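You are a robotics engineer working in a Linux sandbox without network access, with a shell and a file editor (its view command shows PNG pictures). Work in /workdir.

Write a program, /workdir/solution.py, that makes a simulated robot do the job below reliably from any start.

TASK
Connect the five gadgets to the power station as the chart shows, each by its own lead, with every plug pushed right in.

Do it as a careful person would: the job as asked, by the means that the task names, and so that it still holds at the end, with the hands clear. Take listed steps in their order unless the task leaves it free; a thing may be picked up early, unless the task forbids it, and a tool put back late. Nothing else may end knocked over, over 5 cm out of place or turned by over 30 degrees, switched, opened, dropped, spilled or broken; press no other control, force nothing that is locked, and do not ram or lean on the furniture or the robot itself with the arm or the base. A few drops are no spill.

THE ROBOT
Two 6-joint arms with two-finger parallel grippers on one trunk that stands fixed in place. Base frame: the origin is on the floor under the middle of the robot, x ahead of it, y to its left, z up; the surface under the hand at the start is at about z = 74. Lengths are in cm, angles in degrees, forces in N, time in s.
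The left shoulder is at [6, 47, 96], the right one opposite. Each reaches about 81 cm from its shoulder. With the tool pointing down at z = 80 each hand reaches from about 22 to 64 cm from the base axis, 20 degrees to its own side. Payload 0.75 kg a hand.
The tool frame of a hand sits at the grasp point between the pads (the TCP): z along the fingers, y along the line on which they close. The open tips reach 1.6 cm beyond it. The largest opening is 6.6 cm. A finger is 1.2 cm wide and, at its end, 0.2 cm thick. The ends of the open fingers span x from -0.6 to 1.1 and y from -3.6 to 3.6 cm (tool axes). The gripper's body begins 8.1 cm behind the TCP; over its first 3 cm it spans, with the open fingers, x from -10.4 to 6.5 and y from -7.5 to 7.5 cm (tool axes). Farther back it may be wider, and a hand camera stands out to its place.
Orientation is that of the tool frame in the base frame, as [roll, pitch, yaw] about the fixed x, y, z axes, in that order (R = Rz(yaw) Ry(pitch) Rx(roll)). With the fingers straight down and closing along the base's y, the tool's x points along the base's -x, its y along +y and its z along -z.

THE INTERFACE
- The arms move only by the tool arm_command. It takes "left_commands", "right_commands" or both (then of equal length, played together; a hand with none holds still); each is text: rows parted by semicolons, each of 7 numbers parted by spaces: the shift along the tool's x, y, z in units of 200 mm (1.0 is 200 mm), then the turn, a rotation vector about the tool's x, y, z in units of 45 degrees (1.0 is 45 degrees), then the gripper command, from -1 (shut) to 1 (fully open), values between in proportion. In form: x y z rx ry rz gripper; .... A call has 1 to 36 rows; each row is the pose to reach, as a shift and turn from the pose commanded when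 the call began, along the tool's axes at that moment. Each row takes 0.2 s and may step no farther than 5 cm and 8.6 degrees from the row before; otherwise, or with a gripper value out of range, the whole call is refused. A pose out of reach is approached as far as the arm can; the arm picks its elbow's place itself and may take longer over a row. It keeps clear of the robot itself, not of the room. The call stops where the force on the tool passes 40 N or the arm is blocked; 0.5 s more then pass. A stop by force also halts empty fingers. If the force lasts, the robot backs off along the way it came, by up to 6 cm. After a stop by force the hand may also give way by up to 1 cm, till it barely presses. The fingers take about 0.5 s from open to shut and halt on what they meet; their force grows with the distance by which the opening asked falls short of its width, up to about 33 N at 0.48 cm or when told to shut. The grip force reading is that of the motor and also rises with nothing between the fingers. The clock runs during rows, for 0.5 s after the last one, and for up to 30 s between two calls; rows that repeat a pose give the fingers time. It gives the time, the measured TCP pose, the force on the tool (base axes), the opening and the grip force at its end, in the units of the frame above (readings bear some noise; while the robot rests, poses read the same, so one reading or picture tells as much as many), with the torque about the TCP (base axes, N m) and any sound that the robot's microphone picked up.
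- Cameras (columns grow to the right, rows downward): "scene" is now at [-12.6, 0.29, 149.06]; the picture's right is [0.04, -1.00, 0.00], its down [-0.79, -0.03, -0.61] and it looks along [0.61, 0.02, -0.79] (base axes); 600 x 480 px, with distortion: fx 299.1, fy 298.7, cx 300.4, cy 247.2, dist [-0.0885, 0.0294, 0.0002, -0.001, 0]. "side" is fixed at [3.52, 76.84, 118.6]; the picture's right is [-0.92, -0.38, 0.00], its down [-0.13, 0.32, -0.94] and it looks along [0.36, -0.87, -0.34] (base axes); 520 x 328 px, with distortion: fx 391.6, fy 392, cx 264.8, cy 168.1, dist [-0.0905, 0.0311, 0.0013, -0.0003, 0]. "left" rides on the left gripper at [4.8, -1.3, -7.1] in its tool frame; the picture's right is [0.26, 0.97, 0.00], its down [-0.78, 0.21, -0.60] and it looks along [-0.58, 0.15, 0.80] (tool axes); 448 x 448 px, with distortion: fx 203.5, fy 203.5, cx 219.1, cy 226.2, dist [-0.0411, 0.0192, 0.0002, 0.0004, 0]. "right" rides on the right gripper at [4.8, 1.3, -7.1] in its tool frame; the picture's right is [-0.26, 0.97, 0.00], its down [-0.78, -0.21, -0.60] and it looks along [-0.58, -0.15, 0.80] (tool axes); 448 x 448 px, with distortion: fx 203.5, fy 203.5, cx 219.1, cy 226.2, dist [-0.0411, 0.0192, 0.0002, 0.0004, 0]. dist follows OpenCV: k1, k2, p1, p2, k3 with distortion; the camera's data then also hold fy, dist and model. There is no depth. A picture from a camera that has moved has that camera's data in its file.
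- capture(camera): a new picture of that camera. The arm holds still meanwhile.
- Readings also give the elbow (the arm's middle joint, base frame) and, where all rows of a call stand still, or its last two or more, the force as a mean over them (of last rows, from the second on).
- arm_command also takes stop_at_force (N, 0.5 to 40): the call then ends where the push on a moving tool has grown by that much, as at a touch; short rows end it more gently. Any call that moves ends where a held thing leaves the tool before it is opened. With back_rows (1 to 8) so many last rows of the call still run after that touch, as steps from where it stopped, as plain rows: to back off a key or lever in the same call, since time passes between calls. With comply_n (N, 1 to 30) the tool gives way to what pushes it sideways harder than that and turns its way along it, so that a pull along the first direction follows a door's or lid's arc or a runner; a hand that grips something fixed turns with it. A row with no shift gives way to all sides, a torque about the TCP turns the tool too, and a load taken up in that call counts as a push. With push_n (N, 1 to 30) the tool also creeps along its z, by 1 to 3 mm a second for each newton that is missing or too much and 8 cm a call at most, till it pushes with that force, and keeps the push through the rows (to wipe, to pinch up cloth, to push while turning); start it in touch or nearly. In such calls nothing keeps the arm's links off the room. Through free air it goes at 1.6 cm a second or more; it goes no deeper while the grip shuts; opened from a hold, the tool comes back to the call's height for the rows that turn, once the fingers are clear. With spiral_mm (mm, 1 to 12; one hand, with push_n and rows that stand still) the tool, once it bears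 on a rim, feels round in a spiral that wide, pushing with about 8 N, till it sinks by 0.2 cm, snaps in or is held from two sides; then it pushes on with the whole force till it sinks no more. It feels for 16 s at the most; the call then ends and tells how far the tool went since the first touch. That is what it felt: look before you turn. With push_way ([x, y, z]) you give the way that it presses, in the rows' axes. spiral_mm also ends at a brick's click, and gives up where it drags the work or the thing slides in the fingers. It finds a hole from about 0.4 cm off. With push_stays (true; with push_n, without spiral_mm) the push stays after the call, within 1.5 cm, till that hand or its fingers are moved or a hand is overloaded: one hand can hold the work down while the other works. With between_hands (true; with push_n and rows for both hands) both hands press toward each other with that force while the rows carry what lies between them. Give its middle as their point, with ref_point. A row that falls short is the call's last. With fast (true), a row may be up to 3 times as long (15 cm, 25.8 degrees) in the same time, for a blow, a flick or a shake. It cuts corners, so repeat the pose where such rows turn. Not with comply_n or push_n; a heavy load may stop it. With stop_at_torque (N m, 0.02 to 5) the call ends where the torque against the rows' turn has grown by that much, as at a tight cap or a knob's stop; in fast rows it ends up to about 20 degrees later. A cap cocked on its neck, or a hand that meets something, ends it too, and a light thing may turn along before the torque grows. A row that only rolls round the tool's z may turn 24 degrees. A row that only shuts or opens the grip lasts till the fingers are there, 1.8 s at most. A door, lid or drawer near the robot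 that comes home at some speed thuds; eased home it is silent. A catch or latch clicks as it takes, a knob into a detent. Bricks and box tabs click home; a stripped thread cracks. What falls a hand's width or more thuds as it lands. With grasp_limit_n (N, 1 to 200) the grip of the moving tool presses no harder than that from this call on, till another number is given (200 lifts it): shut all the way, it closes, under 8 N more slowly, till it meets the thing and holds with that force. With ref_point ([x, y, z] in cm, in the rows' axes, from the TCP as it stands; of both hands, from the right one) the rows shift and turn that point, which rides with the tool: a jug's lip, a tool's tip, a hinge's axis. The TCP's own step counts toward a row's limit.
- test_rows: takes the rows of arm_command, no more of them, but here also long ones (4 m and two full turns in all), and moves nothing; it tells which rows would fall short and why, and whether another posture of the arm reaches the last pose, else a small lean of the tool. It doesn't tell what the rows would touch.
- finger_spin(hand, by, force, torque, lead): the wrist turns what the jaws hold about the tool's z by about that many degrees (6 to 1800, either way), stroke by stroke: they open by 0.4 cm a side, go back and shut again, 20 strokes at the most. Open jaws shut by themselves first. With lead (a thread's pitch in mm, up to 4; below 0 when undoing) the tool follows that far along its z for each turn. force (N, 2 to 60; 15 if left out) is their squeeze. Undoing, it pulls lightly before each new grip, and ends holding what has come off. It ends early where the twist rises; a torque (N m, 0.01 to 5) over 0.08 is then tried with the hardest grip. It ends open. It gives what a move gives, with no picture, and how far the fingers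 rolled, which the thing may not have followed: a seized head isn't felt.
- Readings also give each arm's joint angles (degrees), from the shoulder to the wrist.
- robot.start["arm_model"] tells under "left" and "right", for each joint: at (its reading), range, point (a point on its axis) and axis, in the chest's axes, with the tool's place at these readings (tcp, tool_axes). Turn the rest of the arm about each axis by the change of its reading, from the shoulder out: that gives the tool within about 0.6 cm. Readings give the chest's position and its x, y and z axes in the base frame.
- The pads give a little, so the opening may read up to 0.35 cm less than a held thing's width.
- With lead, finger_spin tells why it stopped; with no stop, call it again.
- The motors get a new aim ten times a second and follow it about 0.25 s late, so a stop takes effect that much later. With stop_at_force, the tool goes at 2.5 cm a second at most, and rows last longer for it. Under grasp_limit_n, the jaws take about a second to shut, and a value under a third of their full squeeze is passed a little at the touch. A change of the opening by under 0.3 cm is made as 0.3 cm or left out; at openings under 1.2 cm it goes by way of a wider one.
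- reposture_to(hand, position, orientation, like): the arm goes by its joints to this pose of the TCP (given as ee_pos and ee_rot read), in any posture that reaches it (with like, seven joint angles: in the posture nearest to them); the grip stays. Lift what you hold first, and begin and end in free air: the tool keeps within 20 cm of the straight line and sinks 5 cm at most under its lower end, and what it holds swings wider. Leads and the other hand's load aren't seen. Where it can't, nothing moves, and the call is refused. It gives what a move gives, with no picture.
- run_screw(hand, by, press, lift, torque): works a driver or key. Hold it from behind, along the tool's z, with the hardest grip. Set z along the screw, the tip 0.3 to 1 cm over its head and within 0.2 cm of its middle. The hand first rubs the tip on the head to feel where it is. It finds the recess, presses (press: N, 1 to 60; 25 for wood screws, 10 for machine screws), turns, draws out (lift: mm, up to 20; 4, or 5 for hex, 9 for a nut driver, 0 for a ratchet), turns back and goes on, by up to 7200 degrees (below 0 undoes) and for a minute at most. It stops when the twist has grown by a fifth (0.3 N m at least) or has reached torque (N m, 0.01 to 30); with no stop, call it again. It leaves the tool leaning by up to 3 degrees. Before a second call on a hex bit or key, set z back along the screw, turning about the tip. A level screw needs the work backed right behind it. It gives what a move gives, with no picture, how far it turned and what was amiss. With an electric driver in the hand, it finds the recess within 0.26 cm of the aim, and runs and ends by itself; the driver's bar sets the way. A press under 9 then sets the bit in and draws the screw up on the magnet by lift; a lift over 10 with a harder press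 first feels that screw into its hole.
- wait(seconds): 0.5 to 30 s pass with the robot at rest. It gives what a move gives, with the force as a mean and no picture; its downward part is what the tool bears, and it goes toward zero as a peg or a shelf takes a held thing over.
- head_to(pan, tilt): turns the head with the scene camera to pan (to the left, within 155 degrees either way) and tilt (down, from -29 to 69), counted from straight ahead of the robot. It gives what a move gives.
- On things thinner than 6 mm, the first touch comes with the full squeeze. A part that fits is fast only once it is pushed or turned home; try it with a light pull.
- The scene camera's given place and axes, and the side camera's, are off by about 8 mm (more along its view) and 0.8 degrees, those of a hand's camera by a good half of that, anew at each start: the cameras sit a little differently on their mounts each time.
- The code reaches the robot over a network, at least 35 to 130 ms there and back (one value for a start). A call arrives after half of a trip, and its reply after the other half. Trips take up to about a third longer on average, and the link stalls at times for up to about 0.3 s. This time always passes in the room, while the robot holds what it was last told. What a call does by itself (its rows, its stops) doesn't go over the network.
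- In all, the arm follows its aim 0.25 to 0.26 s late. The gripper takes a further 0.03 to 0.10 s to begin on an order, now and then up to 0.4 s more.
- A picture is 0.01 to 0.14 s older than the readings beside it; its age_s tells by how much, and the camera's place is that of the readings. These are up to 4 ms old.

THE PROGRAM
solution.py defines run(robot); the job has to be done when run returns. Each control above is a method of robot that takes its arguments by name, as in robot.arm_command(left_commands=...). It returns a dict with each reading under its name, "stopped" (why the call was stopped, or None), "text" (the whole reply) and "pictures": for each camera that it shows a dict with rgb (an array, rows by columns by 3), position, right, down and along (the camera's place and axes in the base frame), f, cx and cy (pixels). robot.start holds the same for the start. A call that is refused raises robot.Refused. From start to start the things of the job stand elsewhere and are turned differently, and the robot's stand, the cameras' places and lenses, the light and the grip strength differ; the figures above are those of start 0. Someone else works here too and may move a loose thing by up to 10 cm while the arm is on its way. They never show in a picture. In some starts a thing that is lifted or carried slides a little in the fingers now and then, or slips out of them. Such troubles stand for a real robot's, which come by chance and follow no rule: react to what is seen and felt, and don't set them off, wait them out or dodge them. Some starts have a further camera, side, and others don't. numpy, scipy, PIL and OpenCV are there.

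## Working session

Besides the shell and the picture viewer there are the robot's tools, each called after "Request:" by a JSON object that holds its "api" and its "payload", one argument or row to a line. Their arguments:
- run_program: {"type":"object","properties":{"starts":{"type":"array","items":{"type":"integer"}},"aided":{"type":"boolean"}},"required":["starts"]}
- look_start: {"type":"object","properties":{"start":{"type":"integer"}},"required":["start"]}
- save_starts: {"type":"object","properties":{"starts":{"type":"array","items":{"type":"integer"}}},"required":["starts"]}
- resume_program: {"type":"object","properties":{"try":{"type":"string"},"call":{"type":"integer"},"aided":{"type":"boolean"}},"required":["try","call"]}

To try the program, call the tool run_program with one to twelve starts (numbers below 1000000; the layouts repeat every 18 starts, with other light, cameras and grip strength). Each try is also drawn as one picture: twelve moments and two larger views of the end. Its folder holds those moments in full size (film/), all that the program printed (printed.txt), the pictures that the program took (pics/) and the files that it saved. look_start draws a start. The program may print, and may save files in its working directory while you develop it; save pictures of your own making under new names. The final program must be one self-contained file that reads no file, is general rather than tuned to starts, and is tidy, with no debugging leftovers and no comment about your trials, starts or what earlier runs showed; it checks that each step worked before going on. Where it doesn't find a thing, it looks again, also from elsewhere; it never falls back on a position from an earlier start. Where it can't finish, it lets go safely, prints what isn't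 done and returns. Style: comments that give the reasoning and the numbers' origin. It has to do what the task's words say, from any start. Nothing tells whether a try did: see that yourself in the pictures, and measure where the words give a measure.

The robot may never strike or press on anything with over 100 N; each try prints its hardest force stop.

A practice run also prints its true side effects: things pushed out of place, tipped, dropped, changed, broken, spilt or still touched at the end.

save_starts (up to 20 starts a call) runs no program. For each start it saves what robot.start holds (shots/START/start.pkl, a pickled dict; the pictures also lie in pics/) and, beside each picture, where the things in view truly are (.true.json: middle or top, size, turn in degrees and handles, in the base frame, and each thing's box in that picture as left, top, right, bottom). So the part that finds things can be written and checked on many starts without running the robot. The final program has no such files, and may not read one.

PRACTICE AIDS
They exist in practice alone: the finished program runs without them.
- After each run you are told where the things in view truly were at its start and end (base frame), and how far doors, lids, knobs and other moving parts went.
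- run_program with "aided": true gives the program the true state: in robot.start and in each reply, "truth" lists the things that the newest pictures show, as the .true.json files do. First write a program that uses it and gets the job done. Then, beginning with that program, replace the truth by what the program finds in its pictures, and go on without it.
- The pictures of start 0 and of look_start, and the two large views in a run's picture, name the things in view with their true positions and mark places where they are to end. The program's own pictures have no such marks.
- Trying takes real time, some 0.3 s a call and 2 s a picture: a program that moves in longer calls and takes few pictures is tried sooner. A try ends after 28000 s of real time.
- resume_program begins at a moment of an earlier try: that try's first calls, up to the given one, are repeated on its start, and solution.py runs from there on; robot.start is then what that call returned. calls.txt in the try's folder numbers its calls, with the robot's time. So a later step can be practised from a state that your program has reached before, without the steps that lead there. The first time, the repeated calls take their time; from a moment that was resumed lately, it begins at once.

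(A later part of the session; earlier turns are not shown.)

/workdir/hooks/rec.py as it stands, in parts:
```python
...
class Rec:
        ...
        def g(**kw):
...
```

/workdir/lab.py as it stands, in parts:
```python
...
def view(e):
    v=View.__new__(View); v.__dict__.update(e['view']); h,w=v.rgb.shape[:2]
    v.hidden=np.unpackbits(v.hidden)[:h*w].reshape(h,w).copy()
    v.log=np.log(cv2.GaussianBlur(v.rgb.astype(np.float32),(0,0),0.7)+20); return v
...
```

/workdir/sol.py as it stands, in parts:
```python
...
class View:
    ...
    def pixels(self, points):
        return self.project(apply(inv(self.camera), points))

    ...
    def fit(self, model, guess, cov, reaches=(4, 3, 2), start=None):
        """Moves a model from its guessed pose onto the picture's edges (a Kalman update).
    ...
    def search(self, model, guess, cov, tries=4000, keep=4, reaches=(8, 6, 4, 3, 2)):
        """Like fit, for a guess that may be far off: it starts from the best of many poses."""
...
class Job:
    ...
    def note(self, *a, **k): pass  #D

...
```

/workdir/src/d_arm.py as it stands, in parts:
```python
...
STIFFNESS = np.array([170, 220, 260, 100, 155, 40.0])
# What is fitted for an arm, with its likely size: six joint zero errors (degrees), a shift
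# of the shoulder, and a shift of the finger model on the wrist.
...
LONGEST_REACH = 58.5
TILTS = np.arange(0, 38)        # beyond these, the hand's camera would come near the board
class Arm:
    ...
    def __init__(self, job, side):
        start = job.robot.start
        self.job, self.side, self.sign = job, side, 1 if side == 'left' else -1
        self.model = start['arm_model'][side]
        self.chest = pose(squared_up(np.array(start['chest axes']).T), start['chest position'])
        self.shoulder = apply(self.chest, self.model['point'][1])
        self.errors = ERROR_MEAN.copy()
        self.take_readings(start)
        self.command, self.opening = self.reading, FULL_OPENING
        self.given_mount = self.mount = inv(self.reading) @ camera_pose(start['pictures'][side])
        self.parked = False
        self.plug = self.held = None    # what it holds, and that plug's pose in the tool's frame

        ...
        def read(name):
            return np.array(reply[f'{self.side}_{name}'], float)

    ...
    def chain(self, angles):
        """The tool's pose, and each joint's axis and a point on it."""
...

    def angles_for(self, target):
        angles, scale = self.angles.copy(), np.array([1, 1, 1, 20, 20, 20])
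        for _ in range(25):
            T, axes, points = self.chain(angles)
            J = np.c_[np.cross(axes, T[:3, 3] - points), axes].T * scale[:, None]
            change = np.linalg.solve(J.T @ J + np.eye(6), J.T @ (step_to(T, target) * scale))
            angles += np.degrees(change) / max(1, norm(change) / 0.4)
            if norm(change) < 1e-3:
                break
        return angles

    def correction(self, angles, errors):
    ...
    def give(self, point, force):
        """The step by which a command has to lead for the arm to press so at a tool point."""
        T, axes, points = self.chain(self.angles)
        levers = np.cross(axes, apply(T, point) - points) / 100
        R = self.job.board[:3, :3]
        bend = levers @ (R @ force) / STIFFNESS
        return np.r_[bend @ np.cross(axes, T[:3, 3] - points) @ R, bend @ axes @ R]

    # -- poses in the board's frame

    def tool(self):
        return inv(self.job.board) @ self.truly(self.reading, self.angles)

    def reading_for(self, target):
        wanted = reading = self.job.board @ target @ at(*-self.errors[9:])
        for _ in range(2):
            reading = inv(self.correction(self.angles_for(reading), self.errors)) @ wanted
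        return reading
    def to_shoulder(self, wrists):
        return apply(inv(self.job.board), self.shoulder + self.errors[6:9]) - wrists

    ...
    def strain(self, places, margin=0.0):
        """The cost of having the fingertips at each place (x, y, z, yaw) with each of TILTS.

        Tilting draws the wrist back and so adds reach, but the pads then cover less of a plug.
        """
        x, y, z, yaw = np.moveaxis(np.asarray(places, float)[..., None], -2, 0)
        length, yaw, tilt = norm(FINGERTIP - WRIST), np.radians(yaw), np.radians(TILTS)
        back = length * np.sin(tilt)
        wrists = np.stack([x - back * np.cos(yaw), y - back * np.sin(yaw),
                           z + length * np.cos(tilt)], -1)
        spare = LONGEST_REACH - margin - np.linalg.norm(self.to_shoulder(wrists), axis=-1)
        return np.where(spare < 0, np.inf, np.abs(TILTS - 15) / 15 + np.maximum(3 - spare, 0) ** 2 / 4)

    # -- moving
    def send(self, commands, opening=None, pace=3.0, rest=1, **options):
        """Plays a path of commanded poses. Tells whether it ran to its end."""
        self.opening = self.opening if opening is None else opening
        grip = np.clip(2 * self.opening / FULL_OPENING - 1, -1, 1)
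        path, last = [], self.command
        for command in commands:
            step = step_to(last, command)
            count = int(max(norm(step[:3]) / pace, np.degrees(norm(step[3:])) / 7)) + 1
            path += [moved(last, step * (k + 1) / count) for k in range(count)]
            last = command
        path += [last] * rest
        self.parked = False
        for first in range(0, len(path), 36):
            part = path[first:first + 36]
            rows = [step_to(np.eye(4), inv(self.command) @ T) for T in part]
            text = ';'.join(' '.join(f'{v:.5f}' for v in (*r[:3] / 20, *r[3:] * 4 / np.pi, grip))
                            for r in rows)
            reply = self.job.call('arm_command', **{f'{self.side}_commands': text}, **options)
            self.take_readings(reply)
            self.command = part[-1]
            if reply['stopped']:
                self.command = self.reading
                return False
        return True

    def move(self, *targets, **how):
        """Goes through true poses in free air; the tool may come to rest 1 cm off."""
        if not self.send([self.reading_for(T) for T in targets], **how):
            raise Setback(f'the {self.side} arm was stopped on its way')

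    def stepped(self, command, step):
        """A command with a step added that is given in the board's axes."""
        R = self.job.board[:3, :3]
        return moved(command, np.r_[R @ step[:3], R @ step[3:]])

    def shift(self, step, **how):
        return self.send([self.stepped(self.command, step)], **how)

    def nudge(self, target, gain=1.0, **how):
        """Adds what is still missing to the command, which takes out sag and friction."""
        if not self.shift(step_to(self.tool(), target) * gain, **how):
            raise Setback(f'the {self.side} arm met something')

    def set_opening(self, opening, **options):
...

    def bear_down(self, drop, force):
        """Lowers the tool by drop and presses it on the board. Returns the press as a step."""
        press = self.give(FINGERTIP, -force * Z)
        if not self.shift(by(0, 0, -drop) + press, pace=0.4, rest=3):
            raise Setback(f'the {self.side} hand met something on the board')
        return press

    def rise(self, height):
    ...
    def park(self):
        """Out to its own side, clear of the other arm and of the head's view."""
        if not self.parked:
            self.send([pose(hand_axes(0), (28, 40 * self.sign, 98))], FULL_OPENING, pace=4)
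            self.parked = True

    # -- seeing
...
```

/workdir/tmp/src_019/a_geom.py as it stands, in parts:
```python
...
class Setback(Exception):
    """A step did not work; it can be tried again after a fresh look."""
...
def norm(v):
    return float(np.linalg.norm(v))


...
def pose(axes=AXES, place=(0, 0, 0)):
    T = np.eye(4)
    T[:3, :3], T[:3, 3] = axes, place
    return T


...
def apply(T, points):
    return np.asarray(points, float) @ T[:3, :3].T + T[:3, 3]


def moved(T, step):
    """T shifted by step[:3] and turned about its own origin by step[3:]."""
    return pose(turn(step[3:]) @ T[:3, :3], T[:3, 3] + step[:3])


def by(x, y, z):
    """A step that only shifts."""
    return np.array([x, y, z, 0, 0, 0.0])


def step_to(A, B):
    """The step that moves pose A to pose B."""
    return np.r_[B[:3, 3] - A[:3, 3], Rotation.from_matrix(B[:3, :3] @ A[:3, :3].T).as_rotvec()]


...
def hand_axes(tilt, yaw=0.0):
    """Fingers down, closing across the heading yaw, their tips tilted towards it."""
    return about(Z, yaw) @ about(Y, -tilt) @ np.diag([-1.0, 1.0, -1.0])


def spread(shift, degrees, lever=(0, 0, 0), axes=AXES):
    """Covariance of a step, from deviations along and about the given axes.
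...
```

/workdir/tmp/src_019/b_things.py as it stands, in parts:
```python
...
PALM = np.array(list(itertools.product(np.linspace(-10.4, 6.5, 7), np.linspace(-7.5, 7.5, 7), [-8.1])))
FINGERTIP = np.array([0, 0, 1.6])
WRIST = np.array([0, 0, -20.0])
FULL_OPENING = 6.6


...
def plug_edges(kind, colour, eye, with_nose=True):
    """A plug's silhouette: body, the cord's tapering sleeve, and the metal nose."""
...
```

```bash
cd /workdir; cp -r src tmp/src_022; python3 - <<'E'
p='src/d_arm.py'; s=open(p).read()
def rep(a,b):
    global s
    assert s.count(a)==1,(s.count(a),a)
    s=s.replace(a,b)
rep('''# What is fitted for an arm''','''# Friction lets a joint rest so many degrees to either side of its aim, with the wrist 44 cm
# out from the shoulder; measured by stepping to and fro. That makes over 2 cm at the tool.
FRICTION = np.array([0.22, 1.15, 0.65, 0.19, 0.35, 0.28])
# What is fitted for an arm''')
rep('''        self.command, self.opening = self.reading, FULL_OPENING
''','''        self.command, self.opening = self.reading, FULL_OPENING
        self.sag = np.zeros(6)          # by how much each joint would trail its aim without friction
''')
rep('''    def angles_for(self, target):
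        angles, scale = self.angles.copy(), np.array([1, 1, 1, 20, 20, 20])
        for _ in range(25):
            T, axes, points = self.chain(angles)
            J = np.c_[np.cross(axes, T[:3, 3] - points), axes].T * scale[:, None]
            change = np.linalg.solve(J.T @ J + np.eye(6), J.T @ (step_to(T, target) * scale))
            angles += np.degrees(change) / max(1, norm(change) / 0.4)
            if norm(change) < 1e-3:
                break
        return angles
''','''    def jacobian(self, angles):
        """The tool's step for one degree of each joint."""
        T, axes, points = self.chain(angles)
        return np.radians(np.c_[np.cross(axes, T[:3, 3] - points), axes].T)

    def turns(self, A, B, angles=None):
        """The joints' turns that take the tool from pose A to a pose B near it."""
        scale = np.array([1, 1, 1, 20, 20, 20])
        J = self.jacobian(self.angles if angles is None else angles) * scale[:, None]
        return np.linalg.solve(J.T @ J + 1e-4 * np.eye(6), J.T @ (step_to(A, B) * scale))

    def angles_for(self, target):
        angles = self.angles.copy()
        for _ in range(25):
            change = self.turns(self.chain(angles)[0], target, angles)
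            angles += change / max(1, norm(change) / 20)
            if norm(change) < 0.05:
                break
        return angles
''')
rep('''    # -- poses in the board's frame
''','''    def friction(self):
        """Shoulder and elbow rub the harder, the farther out the wrist hangs."""
        load = norm((apply(self.reading, WRIST) - self.shoulder)[:2]) / 44
        return FRICTION * (1, load, load, 1, 1, 1)

    def update_sag(self, before=None):
        """In free air each joint is within its friction of its aim, and at the very limit if
        it has just crept on from the reading before."""
        lag, friction = self.turns(self.reading, self.command), self.friction()
        self.sag = np.clip(self.sag, lag - friction, lag + friction)
        if before is not None:
            turned = self.turns(before, self.reading)
            self.sag = np.where(np.abs(turned) > 0.2, lag - np.sign(turned) * friction, self.sag)

    def command_for(self, step):
        """The command that moves the tool by a step, with the slack taken up in joints that
        have to turn back. A little of it is left, lest they overshoot."""
        wanted, friction = self.turns(self.reading, self.stepped(self.reading, step)), self.friction()
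        way = np.sign(wanted) * (np.abs(wanted) > 0.06)
        taken = way * (self.turns(self.reading, self.command) - self.sag) / friction
        slack = way * (0.85 - taken) * friction * (taken < 0.5)
        return moved(self.stepped(self.command, step), self.jacobian(self.angles) @ slack)

    # -- poses in the board's frame
''')
rep('''        spare = LONGEST_REACH - margin - np.linalg.norm(self.to_shoulder(wrists), axis=-1)
        return np.where(spare < 0, np.inf, np.abs(TILTS - 15) / 15 + np.maximum(3 - spare, 0) ** 2 / 4)
''','''        out = -self.to_shoulder(wrists)
        spare = LONGEST_REACH - margin - np.linalg.norm(out, axis=-1)
        # The last joint ends at 175 degrees; tilting adds up to 25 to this estimate of it.
        twist = np.degrees(np.abs(yaw - np.arctan2(out[..., 1], out[..., 0])))
        cost = np.abs(TILTS - 15) / 15 + np.maximum(3 - spare, 0) ** 2 / 4
        return np.where((spare < 0) | (twist > 150), np.inf, cost)
''')
rep('''            if reply['stopped']:
                self.command = self.reading
                return False
        return True
''','''            astray = step_to(self.reading, self.command)
            if reply['stopped'] or norm(astray[:3]) > 6 or norm(astray[3:]) > 0.2:
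                self.command = self.reading     # the robot goes on from where the tool got to
                return False
        return True
''')
rep('''            raise Setback(f'the {self.side} arm was stopped on its way')
''','''            raise Setback(f'the {self.side} arm was stopped on its way')
        self.update_sag()
''')
rep('''        return self.send([self.stepped(self.command, step)], **how)

    def nudge(self, target, gain=1.0, **how):
        """Adds what is still missing to the command, which takes out sag and friction."""
        if not self.shift(step_to(self.tool(), target) * gain, **how):
            raise Setback(f'the {self.side} arm met something')
''','''        return self.send([self.command_for(step)], **how)

    def nudge(self, target, gain=1.0, **how):
        """Moves on by what is still missing, which takes out sag and friction."""
        before = self.reading
        if not self.shift(step_to(self.tool(), target) * gain, **how):
            raise Setback(f'the {self.side} arm met something')
        self.update_sag(before)
        self.job.note('nudge', step_to(self.tool(), target) * (1, 1, 1, 57, 57, 57), self.sag)

    def reach(self, target, within=0.15):
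        for _ in range(4):
            self.nudge(target)
            if norm(step_to(self.tool(), target)[:3]) < within:
                break

    def toe_height(self):
        return apply(self.tool(), TOES)[:, 2].min()
''')
rep('''    def bear_down(self, drop, force):
        """Lowers the tool by drop and presses it on the board. Returns the press as a step."""
        press = self.give(FINGERTIP, -force * Z)
        if not self.shift(by(0, 0, -drop) + press, pace=0.4, rest=3):
            raise Setback(f'the {self.side} hand met something on the board')
        return press
''','''    def touch_down(self):
        """Presses the fingertips on the board with 9 N. Returns the height that this reads as."""
        down = self.command_for(by(0, 0, -max(self.toe_height(), 0.3)))
        if not self.send([self.stepped(down, self.give(FINGERTIP, -9 * Z))], pace=0.4, rest=3):
            raise Setback(f'the {self.side} hand met something on the board')
        return self.toe_height()
''')
rep('''            self.send([pose(hand_axes(0), (28, 40 * self.sign, 98))], FULL_OPENING, pace=4)
            self.parked = True
''','''            self.parked = self.send([pose(hand_axes(0), (28, 40 * self.sign, 98))], FULL_OPENING, pace=4)
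''')
open(p,'w').write(s)

p='src/b_things.py'; s=open(p).read()
rep('''FINGERTIP = np.array([0, 0, 1.6])
''','''FINGERTIP = np.array([0, 0, 1.6])
# The corners with which an upright and a tilted finger meet the board, found by touching it.
TOES = np.array([[0, 0, 1.6], [0.9, 0, 1.3]])
''')
open(p,'w').write(s)
E
cat src/../tmp/src_022/a_geom.py >/dev/null; cat > tmp/t.py <<'E'
# how steady is a wide fit of the held plug?
from lab import *
out={}
for run in ('022_start0','022_start1','022_start12'):
    ref=None; last=None
    for e in load(run):
        if e['tag']=='low': ref=None
        if e['tag'] not in('held','aim'): continue
        v=view(e); g=v.tool@e['held']; col=e['plug'].split()[0]; kind=e['kind']
        if e['tag']=='aim': continue
        m=lambda eye: plug_edges(kind,col,eye,False)
        f=v.search(m,g,spread((0.25,0.03,0.2),(0.5,5,0.6),axes=g[:3,:3]),1500,3,(4,3,2))
        f0=v.fit(m,g,spread((0.02,0.02,0.02),0.3),(2,))
        px=v.pixels(apply(f.pose,np.outer([-1.3,1.3],X)))-v.pixels(apply(g,np.outer([-1.3,1.3],X)))
        if ref is None: ref=px; key=(run,e['n'],e['plug']); out[key]=[]
        out[key].append(f"{np.abs(px).max():.1f}({f.agreeing}/{f0.agreeing}/{f.visible})")
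for k,v in out.items():
    if len(v)>1: print(k[1],k[2][:7],*v)
E
python3 build.py; ./py tmp/t.py
```

```text
96 purple  0.3(24/22/36) 1.6(31/25/37) 0.3(33/31/37) 0.8(29/25/38) 0.7(27/22/37) 0.5(28/26/37)
158 red sma 2.0(23/19/29) 0.5(27/27/30) 1.4(26/19/29) 1.8(22/19/29) 1.0(22/19/29) 1.8(20/16/30)
247 red wid 0.9(32/24/36) 0.4(27/30/37) 0.2(27/29/37) 0.2(29/29/37) 0.2(30/30/37) 0.4(27/26/38)
354 red wid 0.3(32/34/36) 0.4(33/32/37) 0.1(33/34/37) 0.2(33/35/37) 0.3(32/33/37) 0.2(31/32/37)
452 purple  2.0(28/21/37) 0.4(28/28/35) 0.8(27/25/35) 0.6(30/25/37) 1.1(33/23/37) 0.8(30/23/36)
578 black s 0.2(16/16/27) 0.2(19/18/28) 0.9(19/19/28) 0.2(17/15/29) 0.1(19/19/30) 0.3(17/17/28)
655 white w 3.6(17/14/31) 2.1(10/7/32) 5.4(15/13/32) 2.3(19/15/32) 1.3(21/18/32) 1.5(22/18/32)
852 yellow  0.7(28/24/35) 2.1(28/18/36) 0.7(26/23/36) 1.8(23/23/36) 1.8(23/19/36) 1.7(23/21/36)
95 purple  0.4(29/30/36) 1.0(22/20/35) 0.3(32/32/35) 1.5(30/25/35) 1.3(31/26/35) 1.4(27/20/37)
177 purple  0.1(34/32/37) 0.2(32/30/34) 0.2(34/34/35) 0.8(35/30/36) 1.1(34/28/36) 0.7(36/34/36)
249 red sma 0.9(24/22/28) 0.6(23/20/29) 1.1(24/21/28) 2.9(18/13/30) 3.5(21/19/29) 2.6(21/15/29)
339 red wid 1.7(27/24/36) 1.1(34/24/38) 0.9(28/24/38) 0.9(27/25/37) 0.9(26/24/38) 3.8(16/6/35)
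403 black w 0.7(24/26/36) 0.5(23/23/37) 0.6(24/25/36) 0.3(23/23/37) 0.4(27/26/36) 0.4(22/19/36)
499 black s 1.8(22/18/30) 1.1(23/21/29) 1.2(27/24/29) 0.8(23/21/29) 0.9(24/23/29) 1.2(25/23/29)
558 yellow  1.8(29/22/37) 2.3(22/24/37) 0.5(29/25/37) 0.2(27/25/38) 0.6(27/26/38) 0.6(28/29/37)
623 yellow  1.2(22/16/34) 2.2(24/21/36) 1.4(22/24/35) 1.0(24/23/36) 1.8(27/16/36) 1.1(26/21/36)
795 white w 12.6(13/12/21) 10.4(12/12/21) 3.4(20/16/28) 1.4(26/19/29) 1.0(22/25/29) 1.2(22/16/29)
888 white s 1.4(26/22/29) 3.1(15/12/29) 1.1(15/15/30) 1.5(13/14/30) 1.6(16/14/30) 2.1(18/15/30)
949 purple  2.1(25/22/36) 1.5(30/23/35) 1.9(29/26/35) 1.8(29/24/35) 1.8(32/26/35) 1.6(31/25/35)
95 purple  1.3(34/22/36) 1.1(34/31/37) 0.7(36/29/37) 1.3(31/24/37) 1.1(32/23/37) 1.2(30/24/37)
156 red sma 1.7(24/24/30) 2.2(23/24/30) 2.4(23/23/30) 1.5(23/21/30) 2.6(26/20/30) 2.5(23/20/30)
274 red wid 0.6(28/24/36) 0.3(29/27/36) 0.2(29/28/36) 0.5(27/24/37) 0.8(25/24/37) 3.6(25/11/34)
384 black w 0.4(31/31/37) 0.5(30/30/37) 0.5(30/30/37) 0.4(27/28/37) 0.5(23/25/37) 0.5(24/23/38)
491 black s 1.9(22/16/30) 1.4(18/19/28) 1.5(21/17/29) 0.7(19/19/29) 1.2(19/14/29) 1.2(20/17/29)
580 yellow  1.2(24/18/36) 0.3(26/26/34) 0.4(29/27/33) 0.5(27/28/33) 0.6(26/27/32) 1.3(22/19/35)
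644 yellow  0.8(30/27/35) 0.6(33/32/35) 0.6(28/26/35) 1.1(30/21/37) 1.5(23/19/35) 0.8(25/24/36)
705 white w 2.5(19/16/30) 2.3(19/17/34) 2.1(25/23/31) 2.0(25/22/31) 1.7(27/22/31) 1.2(27/22/31)
797 white s 6.2(20/16/27) 2.1(17/12/30) 2.3(19/17/30) 1.8(21/17/30) 1.2(21/19/29) 1.4(23/22/30)
858 purple  1.5(34/22/36) 0.5(31/32/35) 1.3(28/22/36) 1.4(30/24/36) 1.1(29/25/36) 1.0(30/21/36)
```

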